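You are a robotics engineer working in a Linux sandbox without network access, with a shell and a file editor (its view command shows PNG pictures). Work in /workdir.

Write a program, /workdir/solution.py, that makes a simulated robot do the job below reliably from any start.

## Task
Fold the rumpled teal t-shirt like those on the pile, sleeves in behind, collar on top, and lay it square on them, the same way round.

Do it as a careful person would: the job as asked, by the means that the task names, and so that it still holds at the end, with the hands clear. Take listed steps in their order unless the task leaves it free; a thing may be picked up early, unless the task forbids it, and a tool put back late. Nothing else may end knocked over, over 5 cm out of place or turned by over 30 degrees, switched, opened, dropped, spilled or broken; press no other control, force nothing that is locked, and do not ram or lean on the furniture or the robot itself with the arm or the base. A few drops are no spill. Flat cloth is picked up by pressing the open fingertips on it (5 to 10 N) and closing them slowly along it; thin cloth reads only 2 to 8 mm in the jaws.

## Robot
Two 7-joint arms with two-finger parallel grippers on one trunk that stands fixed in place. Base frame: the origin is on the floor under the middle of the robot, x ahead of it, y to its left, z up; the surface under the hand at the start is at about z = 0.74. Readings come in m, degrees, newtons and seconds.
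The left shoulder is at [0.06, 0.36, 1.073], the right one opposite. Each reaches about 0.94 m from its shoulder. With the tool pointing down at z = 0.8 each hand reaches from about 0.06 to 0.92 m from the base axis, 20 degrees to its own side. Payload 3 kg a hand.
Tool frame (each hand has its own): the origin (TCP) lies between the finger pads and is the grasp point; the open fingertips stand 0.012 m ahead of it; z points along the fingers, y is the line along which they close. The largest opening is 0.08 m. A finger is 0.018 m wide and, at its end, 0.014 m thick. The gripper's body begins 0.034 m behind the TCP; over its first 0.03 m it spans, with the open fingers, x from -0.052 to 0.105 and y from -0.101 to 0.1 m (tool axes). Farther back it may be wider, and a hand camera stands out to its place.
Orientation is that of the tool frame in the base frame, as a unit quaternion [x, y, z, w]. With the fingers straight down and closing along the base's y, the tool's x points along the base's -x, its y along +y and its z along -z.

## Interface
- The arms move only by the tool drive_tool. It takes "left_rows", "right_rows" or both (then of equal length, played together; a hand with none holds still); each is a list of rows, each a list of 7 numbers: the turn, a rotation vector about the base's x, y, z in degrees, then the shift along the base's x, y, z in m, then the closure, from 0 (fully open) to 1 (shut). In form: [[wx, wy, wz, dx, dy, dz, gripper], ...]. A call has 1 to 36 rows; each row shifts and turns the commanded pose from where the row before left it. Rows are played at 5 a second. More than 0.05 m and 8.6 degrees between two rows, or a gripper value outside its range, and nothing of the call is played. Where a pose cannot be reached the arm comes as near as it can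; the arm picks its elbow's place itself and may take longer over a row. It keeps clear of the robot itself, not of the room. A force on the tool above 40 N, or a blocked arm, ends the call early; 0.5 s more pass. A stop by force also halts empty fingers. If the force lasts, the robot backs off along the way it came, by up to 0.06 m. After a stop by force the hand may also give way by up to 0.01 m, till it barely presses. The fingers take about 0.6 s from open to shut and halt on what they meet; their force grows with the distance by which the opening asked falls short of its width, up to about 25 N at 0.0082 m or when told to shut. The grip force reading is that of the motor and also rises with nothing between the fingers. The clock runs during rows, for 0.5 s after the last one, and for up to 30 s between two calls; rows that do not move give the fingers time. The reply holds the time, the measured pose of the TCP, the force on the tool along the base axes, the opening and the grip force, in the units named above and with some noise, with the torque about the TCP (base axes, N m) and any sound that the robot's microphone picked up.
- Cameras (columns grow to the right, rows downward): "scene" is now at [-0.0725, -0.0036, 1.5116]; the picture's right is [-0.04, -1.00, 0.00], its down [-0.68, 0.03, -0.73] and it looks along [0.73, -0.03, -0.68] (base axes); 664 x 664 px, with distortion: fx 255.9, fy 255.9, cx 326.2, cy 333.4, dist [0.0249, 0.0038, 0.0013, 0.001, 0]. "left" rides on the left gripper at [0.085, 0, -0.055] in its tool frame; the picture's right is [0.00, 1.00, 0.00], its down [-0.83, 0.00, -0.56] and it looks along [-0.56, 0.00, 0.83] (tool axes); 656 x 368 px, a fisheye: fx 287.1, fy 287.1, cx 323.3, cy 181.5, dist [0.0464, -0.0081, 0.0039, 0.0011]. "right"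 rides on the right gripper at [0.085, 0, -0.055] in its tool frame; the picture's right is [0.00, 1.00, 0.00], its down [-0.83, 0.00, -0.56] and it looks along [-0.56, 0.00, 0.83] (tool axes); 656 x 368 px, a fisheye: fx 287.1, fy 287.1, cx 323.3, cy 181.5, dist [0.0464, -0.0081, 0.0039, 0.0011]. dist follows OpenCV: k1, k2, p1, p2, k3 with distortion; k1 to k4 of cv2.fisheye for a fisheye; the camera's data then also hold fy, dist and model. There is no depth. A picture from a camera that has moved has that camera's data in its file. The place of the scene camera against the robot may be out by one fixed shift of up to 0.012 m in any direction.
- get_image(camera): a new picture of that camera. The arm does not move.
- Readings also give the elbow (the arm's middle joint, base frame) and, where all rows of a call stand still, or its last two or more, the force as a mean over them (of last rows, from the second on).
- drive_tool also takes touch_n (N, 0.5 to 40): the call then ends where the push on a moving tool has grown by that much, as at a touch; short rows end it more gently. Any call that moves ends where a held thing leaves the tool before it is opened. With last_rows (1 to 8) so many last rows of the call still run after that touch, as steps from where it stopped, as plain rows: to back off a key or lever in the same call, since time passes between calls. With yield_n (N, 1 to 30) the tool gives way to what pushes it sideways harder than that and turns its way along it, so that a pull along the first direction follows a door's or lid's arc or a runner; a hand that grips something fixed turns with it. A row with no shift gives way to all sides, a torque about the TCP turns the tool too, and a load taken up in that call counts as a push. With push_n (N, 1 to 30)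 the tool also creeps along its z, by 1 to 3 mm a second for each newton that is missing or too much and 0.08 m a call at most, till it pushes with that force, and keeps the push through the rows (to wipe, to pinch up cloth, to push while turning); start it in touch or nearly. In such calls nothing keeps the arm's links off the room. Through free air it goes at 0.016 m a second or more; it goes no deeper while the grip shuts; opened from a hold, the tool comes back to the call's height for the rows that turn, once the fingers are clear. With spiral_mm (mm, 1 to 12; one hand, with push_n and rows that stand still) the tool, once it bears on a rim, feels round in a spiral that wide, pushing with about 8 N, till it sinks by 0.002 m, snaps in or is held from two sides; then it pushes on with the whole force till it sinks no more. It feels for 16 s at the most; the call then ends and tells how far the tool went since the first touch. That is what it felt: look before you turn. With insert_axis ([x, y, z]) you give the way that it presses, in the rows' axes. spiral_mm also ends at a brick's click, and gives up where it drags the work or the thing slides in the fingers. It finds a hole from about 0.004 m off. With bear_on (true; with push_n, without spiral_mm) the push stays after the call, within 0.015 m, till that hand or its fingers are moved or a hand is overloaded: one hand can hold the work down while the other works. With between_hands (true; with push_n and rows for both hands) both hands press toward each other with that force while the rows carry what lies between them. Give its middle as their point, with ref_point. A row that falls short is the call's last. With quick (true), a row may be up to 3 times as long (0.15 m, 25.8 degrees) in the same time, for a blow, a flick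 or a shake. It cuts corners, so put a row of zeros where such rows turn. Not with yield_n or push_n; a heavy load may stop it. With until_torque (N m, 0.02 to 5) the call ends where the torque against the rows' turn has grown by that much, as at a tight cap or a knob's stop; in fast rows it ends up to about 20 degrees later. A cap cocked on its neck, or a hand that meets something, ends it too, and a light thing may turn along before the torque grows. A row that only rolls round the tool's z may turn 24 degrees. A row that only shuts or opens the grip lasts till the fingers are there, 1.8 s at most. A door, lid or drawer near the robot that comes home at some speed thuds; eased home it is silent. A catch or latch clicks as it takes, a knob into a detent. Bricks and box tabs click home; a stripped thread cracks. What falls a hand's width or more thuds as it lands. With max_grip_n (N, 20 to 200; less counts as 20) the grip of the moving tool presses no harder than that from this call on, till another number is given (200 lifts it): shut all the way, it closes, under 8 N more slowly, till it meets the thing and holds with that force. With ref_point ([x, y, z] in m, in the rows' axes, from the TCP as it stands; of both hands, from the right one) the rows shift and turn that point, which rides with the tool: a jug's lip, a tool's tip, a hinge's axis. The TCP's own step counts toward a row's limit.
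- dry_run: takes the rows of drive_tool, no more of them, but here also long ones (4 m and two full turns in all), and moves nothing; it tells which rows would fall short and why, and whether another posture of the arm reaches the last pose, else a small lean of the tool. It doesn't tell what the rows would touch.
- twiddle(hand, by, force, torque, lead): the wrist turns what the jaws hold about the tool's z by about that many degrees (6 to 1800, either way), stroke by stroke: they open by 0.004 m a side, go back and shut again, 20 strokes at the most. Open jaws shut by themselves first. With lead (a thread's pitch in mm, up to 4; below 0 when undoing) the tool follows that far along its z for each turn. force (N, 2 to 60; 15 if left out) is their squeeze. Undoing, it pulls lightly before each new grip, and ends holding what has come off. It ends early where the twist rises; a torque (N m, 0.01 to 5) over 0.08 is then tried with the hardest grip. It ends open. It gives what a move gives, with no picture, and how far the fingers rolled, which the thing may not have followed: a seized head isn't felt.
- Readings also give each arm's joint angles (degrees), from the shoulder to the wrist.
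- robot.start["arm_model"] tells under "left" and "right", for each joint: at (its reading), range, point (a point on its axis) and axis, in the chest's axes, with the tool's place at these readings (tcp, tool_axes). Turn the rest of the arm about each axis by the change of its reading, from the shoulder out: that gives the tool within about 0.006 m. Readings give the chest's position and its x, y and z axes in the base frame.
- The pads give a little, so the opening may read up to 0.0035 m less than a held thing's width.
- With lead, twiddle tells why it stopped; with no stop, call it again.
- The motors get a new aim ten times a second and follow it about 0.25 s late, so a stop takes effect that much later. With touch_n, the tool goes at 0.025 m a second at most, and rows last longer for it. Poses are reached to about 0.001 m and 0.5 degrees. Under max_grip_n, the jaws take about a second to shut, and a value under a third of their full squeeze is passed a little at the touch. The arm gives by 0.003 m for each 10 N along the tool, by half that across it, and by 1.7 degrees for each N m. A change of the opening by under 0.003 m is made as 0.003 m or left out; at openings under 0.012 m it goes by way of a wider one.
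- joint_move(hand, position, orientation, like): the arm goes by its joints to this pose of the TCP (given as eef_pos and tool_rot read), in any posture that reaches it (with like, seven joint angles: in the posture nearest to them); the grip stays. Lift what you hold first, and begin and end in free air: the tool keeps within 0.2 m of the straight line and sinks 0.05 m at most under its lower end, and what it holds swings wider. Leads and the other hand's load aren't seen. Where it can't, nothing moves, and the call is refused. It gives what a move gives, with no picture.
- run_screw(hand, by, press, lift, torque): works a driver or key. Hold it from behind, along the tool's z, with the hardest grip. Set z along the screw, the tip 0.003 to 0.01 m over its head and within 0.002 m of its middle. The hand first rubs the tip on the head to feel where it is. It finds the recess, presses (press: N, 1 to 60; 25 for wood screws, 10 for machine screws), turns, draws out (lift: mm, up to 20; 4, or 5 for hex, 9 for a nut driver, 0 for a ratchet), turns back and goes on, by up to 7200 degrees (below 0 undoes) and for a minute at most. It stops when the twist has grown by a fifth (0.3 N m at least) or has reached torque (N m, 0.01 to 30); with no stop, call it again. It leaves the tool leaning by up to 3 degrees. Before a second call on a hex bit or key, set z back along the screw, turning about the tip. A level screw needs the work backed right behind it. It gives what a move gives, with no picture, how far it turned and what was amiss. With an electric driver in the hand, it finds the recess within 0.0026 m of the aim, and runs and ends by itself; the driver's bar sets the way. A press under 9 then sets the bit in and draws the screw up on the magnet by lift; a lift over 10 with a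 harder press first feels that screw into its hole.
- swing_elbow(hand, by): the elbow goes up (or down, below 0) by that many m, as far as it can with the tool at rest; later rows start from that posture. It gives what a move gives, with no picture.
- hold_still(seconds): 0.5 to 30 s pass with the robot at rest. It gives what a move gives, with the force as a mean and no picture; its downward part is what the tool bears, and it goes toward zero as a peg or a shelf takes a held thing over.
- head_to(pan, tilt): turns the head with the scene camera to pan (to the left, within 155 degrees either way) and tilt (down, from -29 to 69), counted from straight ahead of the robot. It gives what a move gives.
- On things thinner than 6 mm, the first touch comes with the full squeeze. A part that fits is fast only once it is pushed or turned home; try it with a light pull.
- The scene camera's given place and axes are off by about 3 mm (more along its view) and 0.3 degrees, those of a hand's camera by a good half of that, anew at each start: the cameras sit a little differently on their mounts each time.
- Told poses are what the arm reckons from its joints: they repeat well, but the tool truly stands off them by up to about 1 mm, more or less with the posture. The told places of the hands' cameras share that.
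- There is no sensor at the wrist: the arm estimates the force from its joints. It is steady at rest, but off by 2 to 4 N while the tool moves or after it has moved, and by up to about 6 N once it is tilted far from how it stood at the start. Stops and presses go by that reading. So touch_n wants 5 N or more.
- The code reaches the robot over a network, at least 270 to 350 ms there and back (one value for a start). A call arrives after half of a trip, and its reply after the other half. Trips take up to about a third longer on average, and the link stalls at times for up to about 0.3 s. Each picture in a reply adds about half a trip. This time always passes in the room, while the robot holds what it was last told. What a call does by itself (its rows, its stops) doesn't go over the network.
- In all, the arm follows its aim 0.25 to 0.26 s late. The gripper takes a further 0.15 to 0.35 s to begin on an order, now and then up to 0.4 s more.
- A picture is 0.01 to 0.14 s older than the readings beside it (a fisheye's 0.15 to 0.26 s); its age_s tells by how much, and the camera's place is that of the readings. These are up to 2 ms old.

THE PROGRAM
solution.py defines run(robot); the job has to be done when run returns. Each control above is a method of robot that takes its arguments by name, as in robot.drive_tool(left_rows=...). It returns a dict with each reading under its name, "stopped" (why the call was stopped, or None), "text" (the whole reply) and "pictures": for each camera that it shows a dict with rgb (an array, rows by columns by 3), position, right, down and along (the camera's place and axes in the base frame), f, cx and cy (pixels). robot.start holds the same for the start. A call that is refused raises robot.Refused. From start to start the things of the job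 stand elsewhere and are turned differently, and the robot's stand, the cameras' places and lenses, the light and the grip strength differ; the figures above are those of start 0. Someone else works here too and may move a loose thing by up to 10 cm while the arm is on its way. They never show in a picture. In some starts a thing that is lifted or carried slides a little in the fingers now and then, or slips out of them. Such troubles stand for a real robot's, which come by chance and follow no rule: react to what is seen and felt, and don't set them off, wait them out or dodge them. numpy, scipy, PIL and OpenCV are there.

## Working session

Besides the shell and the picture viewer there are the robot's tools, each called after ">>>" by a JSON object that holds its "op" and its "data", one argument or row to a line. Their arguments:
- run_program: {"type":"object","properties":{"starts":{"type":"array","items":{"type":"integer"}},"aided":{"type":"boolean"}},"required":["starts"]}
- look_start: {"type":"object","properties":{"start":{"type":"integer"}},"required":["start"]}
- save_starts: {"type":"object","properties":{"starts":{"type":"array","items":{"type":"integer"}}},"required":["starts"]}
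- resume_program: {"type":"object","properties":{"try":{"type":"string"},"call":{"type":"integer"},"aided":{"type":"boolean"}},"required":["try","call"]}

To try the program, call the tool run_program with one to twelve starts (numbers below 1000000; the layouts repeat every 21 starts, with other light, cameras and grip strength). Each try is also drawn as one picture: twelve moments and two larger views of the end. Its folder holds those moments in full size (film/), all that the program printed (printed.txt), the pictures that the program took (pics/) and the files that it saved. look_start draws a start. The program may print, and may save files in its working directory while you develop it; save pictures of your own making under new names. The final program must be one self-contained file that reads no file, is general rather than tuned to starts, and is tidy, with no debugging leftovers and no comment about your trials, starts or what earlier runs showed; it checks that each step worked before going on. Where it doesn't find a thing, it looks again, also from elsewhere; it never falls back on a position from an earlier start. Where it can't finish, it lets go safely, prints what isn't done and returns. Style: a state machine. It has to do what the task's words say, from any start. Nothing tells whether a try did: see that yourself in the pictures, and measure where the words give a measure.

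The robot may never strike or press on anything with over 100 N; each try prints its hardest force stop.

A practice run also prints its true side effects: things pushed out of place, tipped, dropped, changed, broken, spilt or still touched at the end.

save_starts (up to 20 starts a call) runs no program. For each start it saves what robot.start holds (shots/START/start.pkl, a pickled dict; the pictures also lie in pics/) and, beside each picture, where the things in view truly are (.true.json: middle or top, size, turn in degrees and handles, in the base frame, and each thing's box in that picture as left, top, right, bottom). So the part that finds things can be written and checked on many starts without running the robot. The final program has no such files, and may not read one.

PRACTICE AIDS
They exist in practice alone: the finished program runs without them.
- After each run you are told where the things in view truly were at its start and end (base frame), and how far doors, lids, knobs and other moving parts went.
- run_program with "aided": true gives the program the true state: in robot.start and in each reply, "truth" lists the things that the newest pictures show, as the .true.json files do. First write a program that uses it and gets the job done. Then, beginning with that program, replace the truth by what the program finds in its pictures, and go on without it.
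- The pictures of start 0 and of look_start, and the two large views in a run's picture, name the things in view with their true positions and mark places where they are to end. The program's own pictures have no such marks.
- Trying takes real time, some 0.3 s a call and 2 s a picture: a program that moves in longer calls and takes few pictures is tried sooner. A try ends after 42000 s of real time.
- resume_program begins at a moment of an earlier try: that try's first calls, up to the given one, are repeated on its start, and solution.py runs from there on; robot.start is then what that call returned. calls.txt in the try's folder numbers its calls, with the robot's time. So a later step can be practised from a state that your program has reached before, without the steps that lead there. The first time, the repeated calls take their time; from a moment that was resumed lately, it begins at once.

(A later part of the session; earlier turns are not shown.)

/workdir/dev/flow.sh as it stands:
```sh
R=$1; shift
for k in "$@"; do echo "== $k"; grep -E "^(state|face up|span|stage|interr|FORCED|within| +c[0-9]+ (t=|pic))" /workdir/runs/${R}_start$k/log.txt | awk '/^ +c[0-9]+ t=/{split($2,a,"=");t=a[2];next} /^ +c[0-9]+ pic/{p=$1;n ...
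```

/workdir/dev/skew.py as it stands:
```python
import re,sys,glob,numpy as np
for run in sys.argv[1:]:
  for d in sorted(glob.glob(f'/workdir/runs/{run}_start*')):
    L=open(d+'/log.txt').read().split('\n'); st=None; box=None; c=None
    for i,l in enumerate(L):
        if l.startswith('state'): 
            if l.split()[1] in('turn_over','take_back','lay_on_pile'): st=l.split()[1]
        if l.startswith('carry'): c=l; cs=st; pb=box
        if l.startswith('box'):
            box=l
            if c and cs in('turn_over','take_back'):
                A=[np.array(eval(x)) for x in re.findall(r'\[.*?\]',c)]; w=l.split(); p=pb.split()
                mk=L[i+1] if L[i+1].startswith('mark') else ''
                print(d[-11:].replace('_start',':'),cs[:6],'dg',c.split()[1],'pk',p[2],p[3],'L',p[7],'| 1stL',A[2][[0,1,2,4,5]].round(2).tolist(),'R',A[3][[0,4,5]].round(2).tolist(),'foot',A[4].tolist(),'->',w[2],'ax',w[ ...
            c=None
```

>>> {"op": "run_program", "data": {
  "starts": [32,33,34,35,37,38,39,40,41,48,49,52],
  "aided": true
}}

```text
start 32: the program ran to its end; ended at 447 s after 168 calls; force stops 0; side effects: none; picture: runs/030_start32/film.png
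truly, at the start (base frame, m): teal school t-shirt middle [0.703, 0.033, 0.766], its own corners (two of the hem, then the upper outer ends) [[0.718, 0.022, 0.741], [0.703, 0.087, 0.741], [0.693, 0.128, 0.745], [0.744, -0.057, 0.741]], the middle of its top edge [0.737, 0.143, 0.741], 24% lying open; suede brush middle [0.583, -0.425, 0.76], turned 0.0 degrees; folded school t-shirt middle [0.801, 0.437, 0.771], turned -89.0 degrees; folded school t-shirt middle [0.799, 0.44, 0.75], turned -91.0 degrees
truly, at the end (base frame, m): teal school t-shirt middle [0.779, 0.432, 0.797], its own corners (two of the hem, then the upper outer ends) [[0.867, 0.476, 0.792], [0.832, 0.416, 0.797], [0.836, 0.475, 0.803], [0.803, 0.397, 0.804]], the middle of its top edge [0.893, 0.44, 0.783], 27% lying open; suede brush middle [0.583, -0.425, 0.76], turned 0.0 degrees; dubbin pot middle [0.533, -0.52, 0.762], turned -80.0 degrees; bootlace box middle [0.633, -0.52, 0.755], turned -5.0 degrees; folded school t-shirt middle [0.787, 0.433, 0.771], turned -88.0 degrees; label feeder middle [0.794, -0.49, 0.777], turned -90.0 degrees; folded school t-shirt middle [0.79, 0.439, 0.75], turned -88.0 degrees; small brown carton left bottom flap middle [0.54, -0.695, 0.748], turned to 0.0 degrees (shut 90.0, open 0.0); small brown carton left wall middle [0.623, -0.695, 0.748], turned to 2.0 degrees (shut 90.0, open 0.0)
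truly, parts that move: small brown carton left bottom flap turns from 90 (shut) to 0 (open) degrees: 0 at the start, 0 to 0 on the way, 0 at the end; small brown carton left wall turns from 90 (shut) to 0 (open) degrees: 2 at the start, 2 to 2 on the way, 2 at the end; small brown carton front bottom flap turns from 90 (shut) to 0 (open) degrees: 0 at the start, 0 to 0 on the way, 0 at the end; small brown carton left top flap turns from 90 (shut) to 0 (open) degrees: 0 at the start, 0 to 0 on the way, 0 at the end; small brown carton front top flap turns from 90 (shut) to 0 (open) degrees: 0 at the start, 0 to 0 on the way, 0 at the end; small brown carton back bottom flap turns from 90 (shut) to 0 (open) degrees: 0 at the start, 0 to 0 on the way, 0 at the end
The shirt lies folded on the pile.

start 33: the program ran to its end; ended at 339 s after 124 calls; force stops 0; side effects: none; picture: runs/030_start33/film.png
truly, at the start (base frame, m): teal school t-shirt middle [0.691, 0.158, 0.766], its own corners (two of the hem, then the upper outer ends) [[0.709, 0.157, 0.741], [0.661, 0.203, 0.741], [0.629, 0.231, 0.745], [0.775, 0.106, 0.741]], the middle of its top edge [0.658, 0.269, 0.741], 24% lying open; suede brush middle [0.533, -0.325, 0.76], turned 0.0 degrees; label feeder middle [0.744, -0.39, 0.777], turned -90.0 degrees; bootlace box middle [0.583, -0.42, 0.755], turned -5.0 degrees; dubbin pot middle [0.483, -0.42, 0.762], turned -80.0 degrees
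truly, at the end (base frame, m): teal school t-shirt middle [0.738, 0.535, 0.797], its own corners (two of the hem, then the upper outer ends) [[0.827, 0.577, 0.798], [0.809, 0.527, 0.791], [0.781, 0.586, 0.797], [0.774, 0.496, 0.797]], the middle of its top edge [0.856, 0.543, 0.783], 26% lying open; suede brush middle [0.533, -0.325, 0.76], turned 0.0 degrees; dubbin pot middle [0.483, -0.42, 0.762], turned -80.0 degrees; bootlace box middle [0.583, -0.42, 0.755], turned -5.0 degrees; label feeder middle [0.744, -0.39, 0.777], turned -90.0 degrees; small brown carton left bottom flap middle [0.49, -0.595, 0.748], turned to 0.0 degrees (shut 90.0, open 0.0); small brown carton left wall middle [0.573, -0.595, 0.748], turned to 2.0 degrees (shut 90.0, open 0.0); folded school t-shirt middle [0.749, 0.532, 0.771], turned -88.0 degrees; folded school t-shirt middle [0.752, 0.538, 0.75], turned -89.0 degrees; small brown carton front bottom flap middle [0.486, -0.63, 0.742], turned to 0.0 degrees (shut 90.0, open 0.0); small brown carton left top flap middle [0.655, -0.595, 0.748], turned to 0.0 degrees (shut 90.0, open 0.0); small brown carton middle [0.573, -0.63, 0.742], turned -90.0 degrees; small brown carton front top flap middle [0.659, -0.63, 0.742], turned to 0.0 degrees (shut 90.0, open 0.0)
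truly, parts that move: small brown carton left bottom flap turns from 90 (shut) to 0 (open) degrees: 0 at the start, 0 to 0 on the way, 0 at the end; small brown carton left wall turns from 90 (shut) to 0 (open) degrees: 2 at the start, 2 to 2 on the way, 2 at the end; small brown carton front bottom flap turns from 90 (shut) to 0 (open) degrees: 0 at the start, 0 to 0 on the way, 0 at the end; small brown carton left top flap turns from 90 (shut) to 0 (open) degrees: 0 at the start, 0 to 0 on the way, 0 at the end; small brown carton front top flap turns from 90 (shut) to 0 (open) degrees: 0 at the start, 0 to 0 on the way, 0 at the end; small brown carton back bottom flap turns from 90 (shut) to 0 (open) degrees: 0 at the start, 0 to 0 on the way, 0 at the end; small brown carton back wall turns from 90 (shut) to 0 (open) degrees: 178 at the start, 178 to 178 on the way, 178 at the end; small brown carton back top flap turns from 90 (shut) to 0 (open) degrees: 0 at the start, 0 to 0 on the way, 0 at the end
The shirt lies folded on the pile.

start 34: the program ran to its end; ended at 255 s after 100 calls; force stops 0; side effects: none; picture: runs/030_start34/film.png
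truly, at the start (base frame, m): teal school t-shirt middle [0.714, -0.02, 0.766], its own corners (two of the hem, then the upper outer ends) [[0.731, -0.027, 0.741], [0.699, 0.032, 0.741], [0.678, 0.068, 0.745], [0.778, -0.095, 0.741]], the middle of its top edge [0.717, 0.095, 0.741], 24% lying open; folded school t-shirt middle [0.751, 0.437, 0.771], turned -89.0 degrees; folded school t-shirt middle [0.749, 0.44, 0.75], turned -91.0 degrees; suede brush middle [0.533, -0.425, 0.76], turned 0.0 degrees; dubbin pot middle [0.483, -0.52, 0.762], turned -80.0 degrees; bootlace box middle [0.583, -0.52, 0.755], turned -5.0 degrees
truly, at the end (base frame, m): teal school t-shirt middle [0.748, 0.07, 0.747], its own corners (two of the hem, then the upper outer ends) [[0.749, 0.191, 0.741], [0.701, 0.188, 0.767], [0.802, -0.139, 0.754], [0.538, 0.112, 0.744]], the middle of its top edge [0.69, -0.09, 0.742], 61% lying open; suede brush middle [0.533, -0.425, 0.76], turned 0.0 degrees; dubbin pot middle [0.483, -0.52, 0.762], turned -80.0 degrees; bootlace box middle [0.583, -0.52, 0.755], turned -5.0 degrees; label feeder middle [0.744, -0.49, 0.777], turned -90.0 degrees; small brown carton left bottom flap middle [0.49, -0.695, 0.748], turned to 0.0 degrees (shut 90.0, open 0.0); small brown carton left wall middle [0.573, -0.695, 0.748], turned to 2.0 degrees (shut 90.0, open 0.0)
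truly, parts that move: small brown carton left bottom flap turns from 90 (shut) to 0 (open) degrees: 0 at the start, 0 to 0 on the way, 0 at the end; small brown carton left wall turns from 90 (shut) to 0 (open) degrees: 2 at the start, 2 to 2 on the way, 2 at the end
Setback: the fingers missed the cloth
CAP
The shirt lies folded on the pile.

start 35: the program ran to its end; ended at 313 s after 113 calls; force stops 1, the hardest at 40 N; side effects: none; picture: runs/030_start35/film.png
truly, at the start (base frame, m): teal school t-shirt middle [0.719, 0.038, 0.766], its own corners (two of the hem, then the upper outer ends) [[0.734, 0.027, 0.741], [0.717, 0.092, 0.741], [0.706, 0.132, 0.745], [0.762, -0.05, 0.741]], the middle of its top edge [0.75, 0.149, 0.741], 24% lying open; suede brush middle [0.533, -0.425, 0.76], turned 0.0 degrees; dubbin pot middle [0.483, -0.52, 0.762], turned -80.0 degrees; bootlace box middle [0.583, -0.52, 0.755], turned -5.0 degrees; label feeder middle [0.744, -0.49, 0.777], turned -90.0 degrees
truly, at the end (base frame, m): teal school t-shirt middle [0.637, -0.146, 0.753], its own corners (two of the hem, then the upper outer ends) [[0.751, -0.108, 0.747], [0.739, -0.162, 0.747], [0.671, -0.094, 0.755], [0.653, -0.19, 0.748]], the middle of its top edge [0.742, -0.123, 0.758], 26% lying open; folded school t-shirt middle [0.751, 0.437, 0.771], turned -89.0 degrees; folded school t-shirt middle [0.749, 0.44, 0.75], turned -91.0 degrees; suede brush middle [0.533, -0.425, 0.76], turned 0.0 degrees
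truly, parts that move: small brown carton left bottom flap turns from 90 (shut) to 0 (open) degrees: 0 at the start, 0 to 0 on the way, 0 at the end; small brown carton left wall turns from 90 (shut) to 0 (open) degrees: 2 at the start, 2 to 2 on the way, 2 at the end; small brown carton front bottom flap turns from 90 (shut) to 0 (open) degrees: 0 at the start, 0 to 0 on the way, 0 at the end; small brown carton left top flap turns from 90 (shut) to 0 (open) degrees: 0 at the start, 0 to 0 on the way, 0 at the end; small brown carton front top flap turns from 90 (shut) to 0 (open) degrees: 0 at the start, 0 to 0 on the way, 0 at the end; small brown carton back bottom flap turns from 90 (shut) to 0 (open) degrees: 0 at the start, 0 to 0 on the way, 0 at the end
CAP
The shirt lies folded on the pile.

start 37: the program ran to its end; ended at 398 s after 145 calls; force stops 0; side effects: none; picture: runs/030_start37/film.png
truly, at the start (base frame, m): teal school t-shirt middle [0.707, 0.098, 0.766], its own corners (two of the hem, then the upper outer ends) [[0.723, 0.088, 0.741], [0.701, 0.151, 0.741], [0.685, 0.19, 0.745], [0.759, 0.013, 0.741]], the middle of its top edge [0.728, 0.211, 0.741], 24% lying open; suede brush middle [0.583, -0.375, 0.76], turned 0.0 degrees; label feeder middle [0.794, -0.44, 0.777], turned -90.0 degrees; folded school t-shirt middle [0.801, 0.487, 0.771], turned -89.0 degrees; bootlace box middle [0.633, -0.47, 0.755], turned -5.0 degrees; dubbin pot middle [0.533, -0.47, 0.762], turned -80.0 degrees; folded school t-shirt middle [0.799, 0.49, 0.75], turned -91.0 degrees
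truly, at the end (base frame, m): teal school t-shirt middle [0.774, 0.477, 0.797], its own corners (two of the hem, then the upper outer ends) [[0.884, 0.514, 0.786], [0.831, 0.453, 0.789], [0.82, 0.521, 0.803], [0.809, 0.429, 0.799]], the middle of its top edge [0.893, 0.489, 0.783], 27% lying open; suede brush middle [0.583, -0.375, 0.76], turned 0.0 degrees; dubbin pot middle [0.533, -0.47, 0.762], turned -80.0 degrees; bootlace box middle [0.633, -0.47, 0.755], turned -5.0 degrees; label feeder middle [0.794, -0.44, 0.777], turned -90.0 degrees; folded school t-shirt middle [0.791, 0.482, 0.771], turned -88.0 degrees; folded school t-shirt middle [0.794, 0.488, 0.75], turned -89.0 degrees; small brown carton left bottom flap middle [0.54, -0.645, 0.748], turned to 0.0 degrees (shut 90.0, open 0.0); small brown carton left wall middle [0.623, -0.645, 0.748], turned to 2.0 degrees (shut 90.0, open 0.0); small brown carton left top flap middle [0.705, -0.645, 0.748], turned to 0.0 degrees (shut 90.0, open 0.0); small brown carton front bottom flap middle [0.536, -0.68, 0.742], turned to 0.0 degrees (shut 90.0, open 0.0); small brown carton middle [0.623, -0.68, 0.742], turned -90.0 degrees
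truly, parts that move: small brown carton left bottom flap turns from 90 (shut) to 0 (open) degrees: 0 at the start, 0 to 0 on the way, 0 at the end; small brown carton left wall turns from 90 (shut) to 0 (open) degrees: 2 at the start, 2 to 2 on the way, 2 at the end; small brown carton front bottom flap turns from 90 (shut) to 0 (open) degrees: 0 at the start, 0 to 0 on the way, 0 at the end; small brown carton left top flap turns from 90 (shut) to 0 (open) degrees: 0 at the start, 0 to 0 on the way, 0 at the end; small brown carton front top flap turns from 90 (shut) to 0 (open) degrees: 0 at the start, 0 to 0 on the way, 0 at the end; small brown carton back bottom flap turns from 90 (shut) to 0 (open) degrees: 0 at the start, 0 to 0 on the way, 0 at the end; small brown carton back wall turns from 90 (shut) to 0 (open) degrees: 178 at the start, 178 to 178 on the way, 178 at the end
The shirt lies folded on the pile.

start 38: the program ran to its end; ended at 394 s after 146 calls; force stops 0; side effects: none; picture: runs/030_start38/film.png
truly, at the start (base frame, m): teal school t-shirt middle [0.712, -0.015, 0.766], its own corners (two of the hem, then the upper outer ends) [[0.726, -0.028, 0.741], [0.718, 0.038, 0.741], [0.712, 0.08, 0.745], [0.743, -0.109, 0.741]], the middle of its top edge [0.758, 0.09, 0.741], 24% lying open; folded school t-shirt middle [0.751, 0.437, 0.771], turned -89.0 degrees; suede brush middle [0.533, -0.425, 0.76], turned 0.0 degrees; folded school t-shirt middle [0.749, 0.44, 0.75], turned -91.0 degrees; label feeder middle [0.744, -0.49, 0.777], turned -90.0 degrees; bootlace box middle [0.583, -0.52, 0.755], turned -5.0 degrees; dubbin pot middle [0.483, -0.52, 0.762], turned -80.0 degrees
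truly, at the end (base frame, m): teal school t-shirt middle [0.648, -0.137, 0.754], its own corners (two of the hem, then the upper outer ends) [[0.728, -0.11, 0.742], [0.684, -0.152, 0.747], [0.704, -0.088, 0.761], [0.713, -0.175, 0.741]], the middle of its top edge [0.768, -0.102, 0.742], 28% lying open; folded school t-shirt middle [0.751, 0.437, 0.771], turned -89.0 degrees; folded school t-shirt middle [0.749, 0.44, 0.75], turned -91.0 degrees; suede brush middle [0.533, -0.425, 0.76], turned 0.0 degrees
truly, parts that move: small brown carton left bottom flap turns from 90 (shut) to 0 (open) degrees: 0 at the start, 0 to 0 on the way, 0 at the end; small brown carton left wall turns from 90 (shut) to 0 (open) degrees: 2 at the start, 2 to 2 on the way, 2 at the end; small brown carton front bottom flap turns from 90 (shut) to 0 (open) degrees: 0 at the start, 0 to 0 on the way, 0 at the end; small brown carton left top flap turns from 90 (shut) to 0 (open) degrees: 0 at the start, 0 to 0 on the way, 0 at the end; small brown carton front top flap turns from 90 (shut) to 0 (open) degrees: 0 at the start, 0 to 0 on the way, 0 at the end; small brown carton back bottom flap turns from 90 (shut) to 0 (open) degrees: 0 at the start, 0 to 0 on the way, 0 at the end
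CAP
The shirt lies folded on the pile.

start 39: the program ran to its end; ended at 343 s after 125 calls; force stops 0; side effects: none; picture: runs/030_start39/film.png
truly, at the start (base frame, m): teal school t-shirt middle [0.693, 0.17, 0.766], its own corners (two of the hem, then the upper outer ends) [[0.707, 0.157, 0.741], [0.699, 0.223, 0.741], [0.693, 0.265, 0.745], [0.725, 0.077, 0.741]], the middle of its top edge [0.738, 0.276, 0.741], 24% lying open; suede brush middle [0.533, -0.325, 0.76], turned 0.0 degrees; label feeder middle [0.744, -0.39, 0.777], turned -90.0 degrees; bootlace box middle [0.583, -0.42, 0.755], turned -5.0 degrees; dubbin pot middle [0.483, -0.42, 0.762], turned -80.0 degrees; folded school t-shirt middle [0.751, 0.537, 0.771], turned -89.0 degrees; folded school t-shirt middle [0.749, 0.54, 0.75], turned -91.0 degrees
truly, at the end (base frame, m): teal school t-shirt middle [0.736, 0.531, 0.798], its own corners (two of the hem, then the upper outer ends) [[0.836, 0.558, 0.788], [0.809, 0.511, 0.792], [0.782, 0.575, 0.809], [0.764, 0.473, 0.797]], the middle of its top edge [0.851, 0.53, 0.783], 25% lying open; suede brush middle [0.533, -0.325, 0.76], turned 0.0 degrees; dubbin pot middle [0.483, -0.42, 0.762], turned -80.0 degrees; bootlace box middle [0.583, -0.42, 0.755], turned -5.0 degrees; label feeder middle [0.744, -0.39, 0.777], turned -90.0 degrees; small brown carton left bottom flap middle [0.49, -0.595, 0.748], turned to 0.0 degrees (shut 90.0, open 0.0); small brown carton left wall middle [0.573, -0.595, 0.748], turned to 2.0 degrees (shut 90.0, open 0.0); folded school t-shirt middle [0.746, 0.532, 0.771], turned -88.0 degrees; folded school t-shirt middle [0.749, 0.539, 0.75], turned -89.0 degrees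; small brown carton front bottom flap middle [0.486, -0.63, 0.742], turned to 0.0 degrees (shut 90.0, open 0.0); small brown carton left top flap middle [0.655, -0.595, 0.748], turned to 0.0 degrees (shut 90.0, open 0.0); small brown carton middle [0.573, -0.63, 0.742], turned -90.0 degrees; small brown carton front top flap middle [0.659, -0.63, 0.742], turned to 0.0 degrees (shut 90.0, open 0.0)
truly, parts that move: small brown carton left bottom flap turns from 90 (shut) to 0 (open) degrees: 0 at the start, 0 to 0 on the way, 0 at the end; small brown carton left wall turns from 90 (shut) to 0 (open) degrees: 2 at the start, 2 to 2 on the way, 2 at the end; small brown carton front bottom flap turns from 90 (shut) to 0 (open) degrees: 0 at the start, 0 to 0 on the way, 0 at the end; small brown carton left top flap turns from 90 (shut) to 0 (open) degrees: 0 at the start, 0 to 0 on the way, 0 at the end; small brown carton front top flap turns from 90 (shut) to 0 (open) degrees: 0 at the start, 0 to 0 on the way, 0 at the end; small brown carton back bottom flap turns from 90 (shut) to 0 (open) degrees: 0 at the start, 0 to 0 on the way, 0 at the end; small brown carton back wall turns from 90 (shut) to 0 (open) degrees: 178 at the start, 178 to 178 on the way, 178 at the end; small brown carton back top flap turns from 90 (shut) to 0 (open) degrees: 0 at the start, 0 to 0 on the way, 0 at the end
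The shirt lies folded on the pile.

start 40: the program ran to its end; ended at 366 s after 139 calls; force stops 0; side effects: none; picture: runs/030_start40/film.png
truly, at the start (base frame, m): teal school t-shirt middle [0.685, 0.149, 0.766], its own corners (two of the hem, then the upper outer ends) [[0.699, 0.136, 0.741], [0.688, 0.202, 0.741], [0.681, 0.244, 0.745], [0.72, 0.057, 0.741]], the middle of its top edge [0.726, 0.256, 0.741], 24% lying open; suede brush middle [0.533, -0.325, 0.76], turned 0.0 degrees; label feeder middle [0.744, -0.39, 0.777], turned -90.0 degrees; bootlace box middle [0.583, -0.42, 0.755], turned -5.0 degrees; dubbin pot middle [0.483, -0.42, 0.762], turned -80.0 degrees
truly, at the end (base frame, m): teal school t-shirt middle [0.732, 0.527, 0.796], its own corners (two of the hem, then the upper outer ends) [[0.829, 0.547, 0.784], [0.802, 0.503, 0.788], [0.783, 0.563, 0.803], [0.766, 0.47, 0.798]], the middle of its top edge [0.85, 0.537, 0.783], 26% lying open; suede brush middle [0.533, -0.325, 0.76], turned 0.0 degrees; dubbin pot middle [0.483, -0.42, 0.762], turned -80.0 degrees; bootlace box middle [0.583, -0.42, 0.755], turned -5.0 degrees; label feeder middle [0.744, -0.39, 0.777], turned -90.0 degrees; small brown carton left bottom flap middle [0.49, -0.595, 0.748], turned to 0.0 degrees (shut 90.0, open 0.0); small brown carton left wall middle [0.573, -0.595, 0.748], turned to 2.0 degrees (shut 90.0, open 0.0); folded school t-shirt middle [0.747, 0.532, 0.771], turned -88.0 degrees; folded school t-shirt middle [0.75, 0.539, 0.75], turned -89.0 degrees; small brown carton front bottom flap middle [0.486, -0.63, 0.742], turned to 0.0 degrees (shut 90.0, open 0.0); small brown carton left top flap middle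 [0.655, -0.595, 0.748], turned to 0.0 degrees (shut 90.0, open 0.0); small brown carton middle [0.573, -0.63, 0.742], turned -90.0 degrees; small brown carton front top flap middle [0.659, -0.63, 0.742], turned to 0.0 degrees (shut 90.0, open 0.0)
truly, parts that move: small brown carton left bottom flap turns from 90 (shut) to 0 (open) degrees: 0 at the start, 0 to 0 on the way, 0 at the end; small brown carton left wall turns from 90 (shut) to 0 (open) degrees: 2 at the start, 2 to 2 on the way, 2 at the end; small brown carton front bottom flap turns from 90 (shut) to 0 (open) degrees: 0 at the start, 0 to 0 on the way, 0 at the end; small brown carton left top flap turns from 90 (shut) to 0 (open) degrees: 0 at the start, 0 to 0 on the way, 0 at the end; small brown carton front top flap turns from 90 (shut) to 0 (open) degrees: 0 at the start, 0 to 0 on the way, 0 at the end; small brown carton back bottom flap turns from 90 (shut) to 0 (open) degrees: 0 at the start, 0 to 0 on the way, 0 at the end; small brown carton back wall turns from 90 (shut) to 0 (open) degrees: 178 at the start, 178 to 178 on the way, 178 at the end; small brown carton back top flap turns from 90 (shut) to 0 (open) degrees: 0 at the start, 0 to 0 on the way, 0 at the end
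The shirt lies folded on the pile.

start 41: the program ran to its end; ended at 317 s after 118 calls; force stops 0; side effects: none; picture: runs/030_start41/film.png
truly, at the start (base frame, m): teal school t-shirt middle [0.725, 0.061, 0.766], its own corners (two of the hem, then the upper outer ends) [[0.739, 0.048, 0.741], [0.731, 0.114, 0.741], [0.725, 0.156, 0.745], [0.756, -0.033, 0.741]], the middle of its top edge [0.771, 0.167, 0.741], 24% lying open; suede brush middle [0.583, -0.325, 0.76], turned 0.0 degrees; dubbin pot middle [0.533, -0.42, 0.762], turned -80.0 degrees; bootlace box middle [0.633, -0.42, 0.755], turned -5.0 degrees; label feeder middle [0.794, -0.39, 0.777], turned -90.0 degrees
truly, at the end (base frame, m): teal school t-shirt middle [0.782, 0.537, 0.795], its own corners (two of the hem, then the upper outer ends) [[0.864, 0.572, 0.79], [0.872, 0.52, 0.79], [0.817, 0.594, 0.797], [0.84, 0.519, 0.79]], the middle of its top edge [0.896, 0.533, 0.783], 27% lying open; suede brush middle [0.583, -0.325, 0.76], turned 0.0 degrees; dubbin pot middle [0.533, -0.42, 0.762], turned -80.0 degrees; bootlace box middle [0.633, -0.42, 0.755], turned -5.0 degrees; label feeder middle [0.794, -0.39, 0.777], turned -90.0 degrees; small brown carton left bottom flap middle [0.54, -0.595, 0.748], turned to 0.0 degrees (shut 90.0, open 0.0); small brown carton left wall middle [0.623, -0.595, 0.748], turned to 2.0 degrees (shut 90.0, open 0.0); folded school t-shirt middle [0.797, 0.532, 0.771], turned -88.0 degrees; folded school t-shirt middle [0.799, 0.539, 0.75], turned -88.0 degrees; small brown carton front bottom flap middle [0.536, -0.63, 0.742], turned to 0.0 degrees (shut 90.0, open 0.0); small brown carton left top flap middle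 [0.705, -0.595, 0.748], turned to 0.0 degrees (shut 90.0, open 0.0); small brown carton middle [0.623, -0.63, 0.742], turned -90.0 degrees; small brown carton front top flap middle [0.709, -0.63, 0.742], turned to 0.0 degrees (shut 90.0, open 0.0)
truly, parts that move: small brown carton left bottom flap turns from 90 (shut) to 0 (open) degrees: 0 at the start, 0 to 0 on the way, 0 at the end; small brown carton left wall turns from 90 (shut) to 0 (open) degrees: 2 at the start, 2 to 2 on the way, 2 at the end; small brown carton front bottom flap turns from 90 (shut) to 0 (open) degrees: 0 at the start, 0 to 0 on the way, 0 at the end; small brown carton left top flap turns from 90 (shut) to 0 (open) degrees: 0 at the start, 0 to 0 on the way, 0 at the end; small brown carton front top flap turns from 90 (shut) to 0 (open) degrees: 0 at the start, 0 to 0 on the way, 0 at the end; small brown carton back bottom flap turns from 90 (shut) to 0 (open) degrees: 0 at the start, 0 to 0 on the way, 0 at the end; small brown carton back wall turns from 90 (shut) to 0 (open) degrees: 178 at the start, 178 to 178 on the way, 178 at the end; small brown carton back top flap turns from 90 (shut) to 0 (open) degrees: 0 at the start, 0 to 0 on the way, 0 at the end
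The shirt lies folded on the pile.

start 48: the program ran to its end; ended at 341 s after 146 calls; force stops 0; side effects: none; picture: runs/030_start48/film.png
truly, at the start (base frame, m): teal school t-shirt middle [0.727, 0.164, 0.766], its own corners (two of the hem, then the upper outer ends) [[0.744, 0.156, 0.741], [0.714, 0.216, 0.741], [0.695, 0.253, 0.745], [0.788, 0.087, 0.741]], the middle of its top edge [0.734, 0.279, 0.741], 24% lying open; suede brush middle [0.583, -0.325, 0.76], turned 0.0 degrees; folded school t-shirt middle [0.801, 0.537, 0.771], turned -89.0 degrees; dubbin pot middle [0.533, -0.42, 0.762], turned -80.0 degrees; folded school t-shirt middle [0.799, 0.54, 0.75], turned -91.0 degrees; bootlace box middle [0.633, -0.42, 0.755], turned -5.0 degrees; label feeder middle [0.794, -0.39, 0.777], turned -90.0 degrees
truly, at the end (base frame, m): teal school t-shirt middle [0.684, -0.085, 0.755], its own corners (two of the hem, then the upper outer ends) [[0.746, 0.001, 0.75], [0.734, -0.127, 0.742], [0.734, -0.036, 0.763], [0.724, -0.094, 0.743]], the middle of its top edge [0.811, -0.094, 0.742], 29% lying open; suede brush middle [0.583, -0.325, 0.76], turned 0.0 degrees; dubbin pot middle [0.533, -0.42, 0.762], turned -80.0 degrees; bootlace box middle [0.633, -0.42, 0.755], turned -5.0 degrees; label feeder middle [0.794, -0.39, 0.777], turned -90.0 degrees; small brown carton left bottom flap middle [0.54, -0.595, 0.748], turned to 0.0 degrees (shut 90.0, open 0.0); small brown carton left wall middle [0.623, -0.595, 0.748], turned to 2.0 degrees (shut 90.0, open 0.0); small brown carton front bottom flap middle [0.536, -0.63, 0.742], turned to 0.0 degrees (shut 90.0, open 0.0); small brown carton left top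 flap middle [0.705, -0.595, 0.748], turned to 0.0 degrees (shut 90.0, open 0.0); small brown carton middle [0.623, -0.63, 0.742], turned -90.0 degrees; small brown carton front top flap middle [0.709, -0.63, 0.742], turned to 0.0 degrees (shut 90.0, open 0.0)
truly, parts that move: small brown carton left bottom flap turns from 90 (shut) to 0 (open) degrees: 0 at the start, 0 to 0 on the way, 0 at the end; small brown carton left wall turns from 90 (shut) to 0 (open) degrees: 2 at the start, 2 to 2 on the way, 2 at the end; small brown carton front bottom flap turns from 90 (shut) to 0 (open) degrees: 0 at the start, 0 to 0 on the way, 0 at the end; small brown carton left top flap turns from 90 (shut) to 0 (open) degrees: 0 at the start, 0 to 0 on the way, 0 at the end; small brown carton front top flap turns from 90 (shut) to 0 (open) degrees: 0 at the start, 0 to 0 on the way, 0 at the end; small brown carton back bottom flap turns from 90 (shut) to 0 (open) degrees: 0 at the start, 0 to 0 on the way, 0 at the end; small brown carton back wall turns from 90 (shut) to 0 (open) degrees: 178 at the start, 178 to 178 on the way, 178 at the end; small brown carton back top flap turns from 90 (shut) to 0 (open) degrees: 0 at the start, 0 to 0 on the way, 0 at the end
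Setback: the pile is out of reach
Setback: the pile is out of reach
Setback: the pile is out of reach
CAP
The shirt lies folded on the pile.

start 49: the program ran to its end; ended at 399 s after 148 calls; force stops 0; side effects: none; picture: runs/030_start49/film.png
truly, at the start (base frame, m): teal school t-shirt middle [0.712, -0.005, 0.766], its own corners (two of the hem, then the upper outer ends) [[0.73, -0.011, 0.741], [0.693, 0.045, 0.741], [0.669, 0.08, 0.745], [0.782, -0.075, 0.741]], the middle of its top edge [0.705, 0.11, 0.741], 24% lying open; suede brush middle [0.583, -0.425, 0.76], turned 0.0 degrees; folded school t-shirt middle [0.801, 0.437, 0.771], turned -89.0 degrees; folded school t-shirt middle [0.799, 0.44, 0.75], turned -91.0 degrees
truly, at the end (base frame, m): teal school t-shirt middle [0.789, 0.433, 0.797], its own corners (two of the hem, then the upper outer ends) [[0.896, 0.511, 0.78], [0.845, 0.407, 0.789], [0.842, 0.48, 0.803], [0.822, 0.399, 0.796]], the middle of its top edge [0.909, 0.444, 0.782], 28% lying open; suede brush middle [0.583, -0.425, 0.76], turned 0.0 degrees; dubbin pot middle [0.533, -0.52, 0.762], turned -80.0 degrees; bootlace box middle [0.633, -0.52, 0.755], turned -5.0 degrees; label feeder middle [0.794, -0.49, 0.777], turned -90.0 degrees; folded school t-shirt middle [0.795, 0.432, 0.771], turned -89.0 degrees; folded school t-shirt middle [0.797, 0.438, 0.75], turned -89.0 degrees; small brown carton left bottom flap middle [0.54, -0.695, 0.748], turned to 0.0 degrees (shut 90.0, open 0.0); small brown carton left wall middle [0.623, -0.695, 0.748], turned to 2.0 degrees (shut 90.0, open 0.0)
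truly, parts that move: small brown carton left bottom flap turns from 90 (shut) to 0 (open) degrees: 0 at the start, 0 to 0 on the way, 0 at the end; small brown carton left wall turns from 90 (shut) to 0 (open) degrees: 2 at the start, 2 to 2 on the way, 2 at the end; small brown carton front bottom flap turns from 90 (shut) to 0 (open) degrees: 0 at the start, 0 to 0 on the way, 0 at the end; small brown carton left top flap turns from 90 (shut) to 0 (open) degrees: 0 at the start, 0 to 0 on the way, 0 at the end; small brown carton front top flap turns from 90 (shut) to 0 (open) degrees: 0 at the start, 0 to 0 on the way, 0 at the end; small brown carton back bottom flap turns from 90 (shut) to 0 (open) degrees: 0 at the start, 0 to 0 on the way, 0 at the end
The shirt lies folded on the pile.

start 52: the program ran to its end; ended at 385 s after 144 calls; force stops 0; side effects: none; picture: runs/030_start52/film.png
truly, at the start (base frame, m): teal school t-shirt middle [0.711, -0.034, 0.766], its own corners (two of the hem, then the upper outer ends) [[0.726, -0.045, 0.741], [0.711, 0.02, 0.741], [0.7, 0.061, 0.745], [0.753, -0.123, 0.741]], the middle of its top edge [0.744, 0.076, 0.741], 24% lying open; suede brush middle [0.583, -0.425, 0.76], turned 0.0 degrees; folded school t-shirt middle [0.801, 0.437, 0.771], turned -89.0 degrees; folded school t-shirt middle [0.799, 0.44, 0.75], turned -91.0 degrees; dubbin pot middle [0.533, -0.52, 0.762], turned -80.0 degrees; bootlace box middle [0.633, -0.52, 0.755], turned -5.0 degrees; label feeder middle [0.794, -0.49, 0.777], turned -90.0 degrees
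truly, at the end (base frame, m): teal school t-shirt middle [0.776, 0.429, 0.795], its own corners (two of the hem, then the upper outer ends) [[0.872, 0.449, 0.793], [0.866, 0.419, 0.796], [0.803, 0.483, 0.797], [0.806, 0.395, 0.797]], the middle of its top edge [0.884, 0.423, 0.784], 26% lying open; suede brush middle [0.583, -0.425, 0.76], turned 0.0 degrees; dubbin pot middle [0.533, -0.52, 0.762], turned -80.0 degrees; bootlace box middle [0.633, -0.52, 0.755], turned -5.0 degrees; label feeder middle [0.794, -0.49, 0.777], turned -90.0 degrees; folded school t-shirt middle [0.796, 0.433, 0.771], turned -88.0 degrees; folded school t-shirt middle [0.799, 0.44, 0.75], turned -89.0 degrees; small brown carton left bottom flap middle [0.54, -0.695, 0.748], turned to 0.0 degrees (shut 90.0, open 0.0); small brown carton left wall middle [0.623, -0.695, 0.748], turned to 2.0 degrees (shut 90.0, open 0.0)
truly, parts that move: small brown carton left bottom flap turns from 90 (shut) to 0 (open) degrees: 0 at the start, 0 to 0 on the way, 0 at the end; small brown carton left wall turns from 90 (shut) to 0 (open) degrees: 2 at the start, 2 to 2 on the way, 2 at the end; small brown carton front bottom flap turns from 90 (shut) to 0 (open) degrees: 0 at the start, 0 to 0 on the way, 0 at the end; small brown carton left top flap turns from 90 (shut) to 0 (open) degrees: 0 at the start, 0 to 0 on the way, 0 at the end; small brown carton front top flap turns from 90 (shut) to 0 (open) degrees: 0 at the start, 0 to 0 on the way, 0 at the end; small brown carton back bottom flap turns from 90 (shut) to 0 (open) degrees: 0 at the start, 0 to 0 on the way, 0 at the end
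The shirt lies folded on the pile.
```

```bash
cd /workdir/dev; for d in /workdir/runs/030_*; do head -1 $d/log.txt; done; sh flow.sh 030 32 33 34 35 37 38 39 40 41 48 49 52; python3 skew.py 030 | cut -c1-230
```

```text
lane 32 {'PARKING_LEAN': 0, 'PACKET_DRAG': 0.015, 'NEAT_DRIFT': -0.03, 'TEST': {'straighten': 1}, 'LOOSE_LIMIT': 330}
lane 33 {'PARKING_LEAN': 0, 'PACKET_DRAG': 0.025, 'NEAT_DRIFT': -0.03, 'TEST': {}, 'LOOSE_LIMIT': 330}
lane 34 {'PARKING_LEAN': 5, 'PACKET_DRAG': 0.015, 'NEAT_DRIFT': -0.03, 'TEST': {}, 'LOOSE_LIMIT': 330}
lane 35 {'PARKING_LEAN': 0, 'PACKET_DRAG': 0.025, 'NEAT_DRIFT': -0.06, 'TEST': {'straighten': 1}, 'LOOSE_LIMIT': 330}
lane 37 {'PARKING_LEAN': 5, 'PACKET_DRAG': 0.015, 'NEAT_DRIFT': -0.06, 'TEST': {}, 'LOOSE_LIMIT': 330}
lane 38 {'PARKING_LEAN': 5, 'PACKET_DRAG': 0.025, 'NEAT_DRIFT': -0.03, 'TEST': {}, 'LOOSE_LIMIT': 330}
lane 39 {'PARKING_LEAN': 0, 'PACKET_DRAG': 0.015, 'NEAT_DRIFT': -0.03, 'TEST': {}, 'LOOSE_LIMIT': 330}
lane 40 {'PARKING_LEAN': 5, 'PACKET_DRAG': 0.015, 'NEAT_DRIFT': -0.06, 'TEST': {'straighten': 1}, 'LOOSE_LIMIT': 330}
lane 41 {'PARKING_LEAN': 0, 'PACKET_DRAG': 0.025, 'NEAT_DRIFT': -0.06, 'TEST': {}, 'LOOSE_LIMIT': 330}
lane 48 {'PARKING_LEAN': 5, 'PACKET_DRAG': 0.025, 'NEAT_DRIFT': -0.03, 'TEST': {}, 'LOOSE_LIMIT': 330}
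lane 49 {'PARKING_LEAN': 0, 'PACKET_DRAG': 0.015, 'NEAT_DRIFT': -0.06, 'TEST': {}, 'LOOSE_LIMIT': 330}
lane 52 {'PARKING_LEAN': 5, 'PACKET_DRAG': 0.025, 'NEAT_DRIFT': -0.06, 'TEST': {'straighten': 1}, 'LOOSE_LIMIT': 330}
== 32
survey@0 <c7> tip@12 trail@24 trail@42 spread@67 [0.50] <c34> side@85 [dn r] <c46> side@117 [up r] <c58> side@149 [dn r] <c70> REJ  (0.8 0.47 1.26 0.22 0.02) side@182 [up r] <c82> side@214 [dn r] <c94> near_side@244 <c102> in_half@265 <c112> turn_over@298 <c123> REJ  (0.13 0.1 0.35 1.04 0.15 0.06) FORCED straighten@330 <c135> fetch@360 <c148> lay_on@391 check_lay@420 return@427 return@444 finish@444 
== 33
survey@0 <c6> tip@10 draw_nearer@19 <c13> tip@25 trail@35 spread@54 [0.49] <c30> side@72 [dn r] <c42> side@105 [up r] <c54> side@137 [dn r] <c66> near_side@169 <c74> in_half@190 <c83> turn_over@220 <c94> fetch@253 <c105> lay_on@284 check_lay@310 return@317 return@335 finish@335 
== 34
survey@0 <c7> tip@11 trail@23 trail@41 trail@64 trail@86 spread@109 [0.49] <c52> side@129 !! recover@144 <c63> side@156 [dn r] <c76> side@190 [up r] <c88> side@222 [dn l] <c100> 
== 35
survey@0 <c7> tip@12 trail@24 spread@42 [0.49] <c26> side@62 [dn r] <c38> side@96 [up r] <c50> side@128 [dn r] <c62> near_side@159 <c70> in_half@181 <c80> turn_over@214 <c91> FORCED straighten@249 <c102> REJ  (0.23 0 0.25 0.43 0.59 1.18) straighten@280 <c113> REJ  (0.25 0.34 0.34 0.17 0.65 1.17) 
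== 37
survey@0 <c7> tip@11 trail@21 trail@39 spread@62 [0.53] <c32> side@81 [dn l] <c44> tip@113 trail@124 spread@144 [0.48] <c62> side@160 [up r] <c74> side@195 [dn r] <c86> near_side@227 <c94> in_half@249 <c103> turn_over@278 <c114> fetch@311 <c125> lay_on@341 check_lay@368 return@375 return@395 finish@395 
== 38
survey@0 <c7> tip@12 trail@23 trail@41 spread@63 [0.51] <c34> side@81 [dn r] <c46> side@115 [up r] <c58> side@148 [dn r] <c70> REJ  (0.72 0.01 1.22 0.28 0.15) side@180 [up r] <c82> side@212 [dn r] <c94> near_side@244 <c102> in_half@265 <c112> turn_over@298 <c123> REJ  (0.08 0.21 0.72 1.04 0.62 0.43) straighten@330 <c134> REJ  (0.29 0.72 0.51 1.2 0.66 0.71) straighten@360 <c146> REJ  (0.37 0.14 0.25 1.27 0.63 0.72) 
== 39
survey@0 <c6> tip@10 trail@21 trail@38 spread@60 [0.54] <c31> side@78 [dn r] <c43> side@112 [up r] <c55> side@143 [dn r] <c67> near_side@175 <c75> in_half@197 <c84> turn_over@228 <c95> fetch@260 <c106> lay_on@290 check_lay@315 return@322 return@340 finish@340 
== 40
survey@0 <c6> tip@9 trail@19 trail@37 spread@59 [0.52] <c31> side@77 [dn r] <c43> side@108 [up r] <c55> side@140 [dn r] <c67> near_side@170 <c75> in_half@190 <c85> turn_over@221 <c96> FORCED straighten@253 <c108> fetch@283 <c119> lay_on@312 check_lay@338 return@346 return@363 finish@363 
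== 41
survey@0 <c6> tip@10 trail@19 spread@37 [0.49] <c23> side@55 [dn r] <c35> side@86 [up r] <c47> side@118 [dn r] <c59> near_side@149 <c67> in_half@170 <c76> turn_over@199 <c87> fetch@231 <c99> lay_on@262 check_lay@289 return@296 return@313 finish@313 
== 48
survey@0 <c6> tip@10 draw_nearer@19 <c13> tip@25 trail@34 trail@52 spread@75 [0.52] <c38> side@93 [dn r] <c50> side@124 [up r] <c62> side@155 [dn r] <c74> near_side@186 <c82> in_half@207 <c91> turn_over@236 <c102> fetch@268 <c113> lay_on@297 !! recover@300 <c123> lay_on@307 !! recover@307 <c131> lay_on@313 !! recover@313 <c139> return@319 return@337 <c146> 
== 49
survey@0 <c7> tip@12 trail@24 trail@43 trail@64 trail@86 spread@107 [0.50] <c52> side@127 [dn r] <c64> side@158 [up r] <c76> side@190 [dn r] <c88> near_side@224 <c96> in_half@245 <c106> turn_over@278 <c117> fetch@313 <c128> lay_on@341 check_lay@369 return@376 return@395 finish@395 
== 52
survey@0 <c7> tip@13 trail@25 trail@44 spread@66 [0.49] <c34> side@83 [dn r] <c46> side@117 [up r] <c58> side@149 [dn r] <c70> near_side@180 <c78> in_half@202 <c88> turn_over@235 <c99> FORCED straighten@267 <c111> fetch@298 <c123> lay_on@327 check_lay@355 return@364 return@381 finish@381 
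030:32 turn_o dg 0 pk [0.657,0.044] -89.66 L 0.2196 | 1stL [0.86, -0.07, 0.97, 42.86, -43.06] R [0.87, 11.21, 21.87] foot [0.592, -0.15] -> [0.571,-0.145] ax 2.517 L 0.2289 wv 0.0045 sk 7.803 [0.005,-0.003]
030:32 turn_o dg 0 pk [0.571,-0.145] 2.517 L 0.2289 | 1stL [0.86, -0.07, 0.98, 41.12, -42.09] R [0.87, 11.21, 21.86] foot [0.592, -0.15] -> [0.601,-0.151] ax 7.952 L 0.2283 wv 0.0033 sk 3.509 [-0.002,-0.001]
030:33 turn_o dg 0 pk [0.624,0.049] -91.77 L 0.2159 | 1stL [0.82, -0.02, 0.97, 11.35, -25.6] R [0.82, -0.57, 19.7] foot [0.542, -0.094] -> [0.53,-0.087] ax -3.492 L 0.2248 wv 0.0053 sk 1.83 [0.002,0.003]
030:35 turn_o dg 0 pk [0.62,0.056] -90.06 L 0.2152 | 1stL [0.82, -0.07, 0.96, 17.94, -30.16] R [0.82, -0.54, 19.72] foot [0.54, -0.15] -> [0.525,-0.156] ax 4.135 L 0.2212 wv 0.0022 sk 4.043 [-0.007,0.008]
030:35 turn_o dg 0 pk [0.525,-0.156] 4.135 L 0.2212 | 1stL [0.82, -0.07, 0.97, 19.74, -31.05] R [0.83, -0.54, 19.72] foot [0.54, -0.15] -> [0.547,-0.149] ax 4.351 L 0.2262 wv 0.0032 sk 3.224 [-0.018,0.011]
030:35 turn_o dg 0 pk [0.547,-0.149] 4.351 L 0.2262 | 1stL [0.83, -0.07, 0.98, 21.51, -31.98] R [0.83, 1.42, 20.09] foot [0.54, -0.15] -> [0.541,-0.149] ax 2.31 L 0.2188 wv 0.0043 sk 1.243 [-0.022,0.012]
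030:37 turn_o dg 0 pk [0.643,0.052] -91.13 L 0.2221 | 1stL [0.87, -0.07, 0.97, 42.77, -39.84] R [0.87, 12.2, 21.32] foot [0.592, -0.146] -> [0.583,-0.141] ax -0.02972 L 0.2338 wv 0.0054 sk 5.807 [-0.0,0.013]
030:38 turn_o dg 0 pk [0.632,0.044] -91.99 L 0.2253 | 1stL [0.83, -0.07, 0.98, 23.1, -29.91] R [0.83, 4.37, 19.83] foot [0.542, -0.15] -> [0.534,-0.15] ax 7.795 L 0.2317 wv 0.0093 sk 7.822 [-0.002,0.011]
030:38 turn_o dg 0 pk [0.534,-0.15] 7.795 L 0.2317 | 1stL [0.84, -0.07, 0.98, 24.87, -30.83] R [0.84, 4.37, 19.83] foot [0.542, -0.15] -> [0.537,-0.15] ax 6.989 L 0.243 wv 0.0066 sk 8.976 [-0.001,0.012]
030:38 turn_o dg 0 pk [0.537,-0.15] 6.989 L 0.243 | 1stL [0.85, -0.07, 0.99, 30.19, -33.61] R [0.85, 6.34, 20.21] foot [0.542, -0.15] -> [0.553,-0.154] ax 11.11 L 0.2302 wv 0.0032 sk 9.555 [-0.008,0.011]
030:39 turn_o dg 0 pk [0.626,0.051] -92.29 L 0.2164 | 1stL [0.81, -0.01, 0.97, 9.49, -24.73] R [0.81, -0.53, 19.73] foot [0.54, -0.092] -> [0.524,-0.099] ax 6.649 L 0.2111 wv 0.0044 sk 4.213 [-0.003,0.004]
030:40 turn_o dg 0 pk [0.625,0.054] -93.25 L 0.2147 | 1stL [0.81, -0.02, 0.96, 9.22, -21.95] R [0.81, 4.37, 19.83] foot [0.542, -0.094] -> [0.53,-0.087] ax 0.8126 L 0.2321 wv 0.0045 sk 3.376 [0.002,0.006]
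030:40 turn_o dg 0 pk [0.53,-0.087] 0.8126 L 0.2321 | 1stL [0.83, -0.02, 0.98, 14.62, -24.57] R [0.83, 4.37, 19.83] foot [0.542, -0.094] -> [0.544,-0.091] ax 4.639 L 0.2348 wv 0.0077 sk 1.728 [-0.006,0.008]
030:41 turn_o dg 0 pk [0.646,0.057] -91.78 L 0.2194 | 1stL [0.87, -0.01, 0.97, 31.48, -34.5] R [0.88, 14.93, 23.63] foot [0.592, -0.092] -> [0.575,-0.088] ax 2.456 L 0.2293 wv 0.0038 sk 1.723 [-0.004,-0.007]
030:48 turn_o dg 0 pk [0.644,0.063] -92.33 L 0.2297 | 1stL [0.88, -0.01, 0.98, 33.09, -32.42] R [0.88, 17.89, 23.22] foot [0.588, -0.09] -> [0.579,-0.091] ax 2.139 L 0.2452 wv 0.0041 sk 2.915 [0.006,-0.008]
030:49 turn_o dg 0 pk [0.652,0.052] -94.46 L 0.2246 | 1stL [0.87, -0.07, 0.98, 48.06, -45.75] R [0.87, 11.35, 21.89] foot [0.59, -0.15] -> [0.582,-0.149] ax -0.08472 L 0.2254 wv 0.0068 sk 6.189 [-0.0,0.008]
030:52 turn_o dg 0 pk [0.649,0.051] -95.05 L 0.2132 | 1stL [0.86, -0.07, 0.96, 42.72, -39.84] R [0.87, 10.3, 20.89] foot [0.59, -0.15] -> [0.578,-0.145] ax -1.751 L 0.2217 wv 0.0032 sk 3.093 [-0.01,0.001]
030:52 turn_o dg 0 pk [0.578,-0.145] -1.751 L 0.2217 | 1stL [0.86, -0.07, 0.97, 39.18, -37.98] R [0.87, 10.3, 20.89] foot [0.59, -0.15] -> [0.595,-0.149] ax 3.687 L 0.2173 wv 0.0040 sk 3.727 [-0.015,-0.003]
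```

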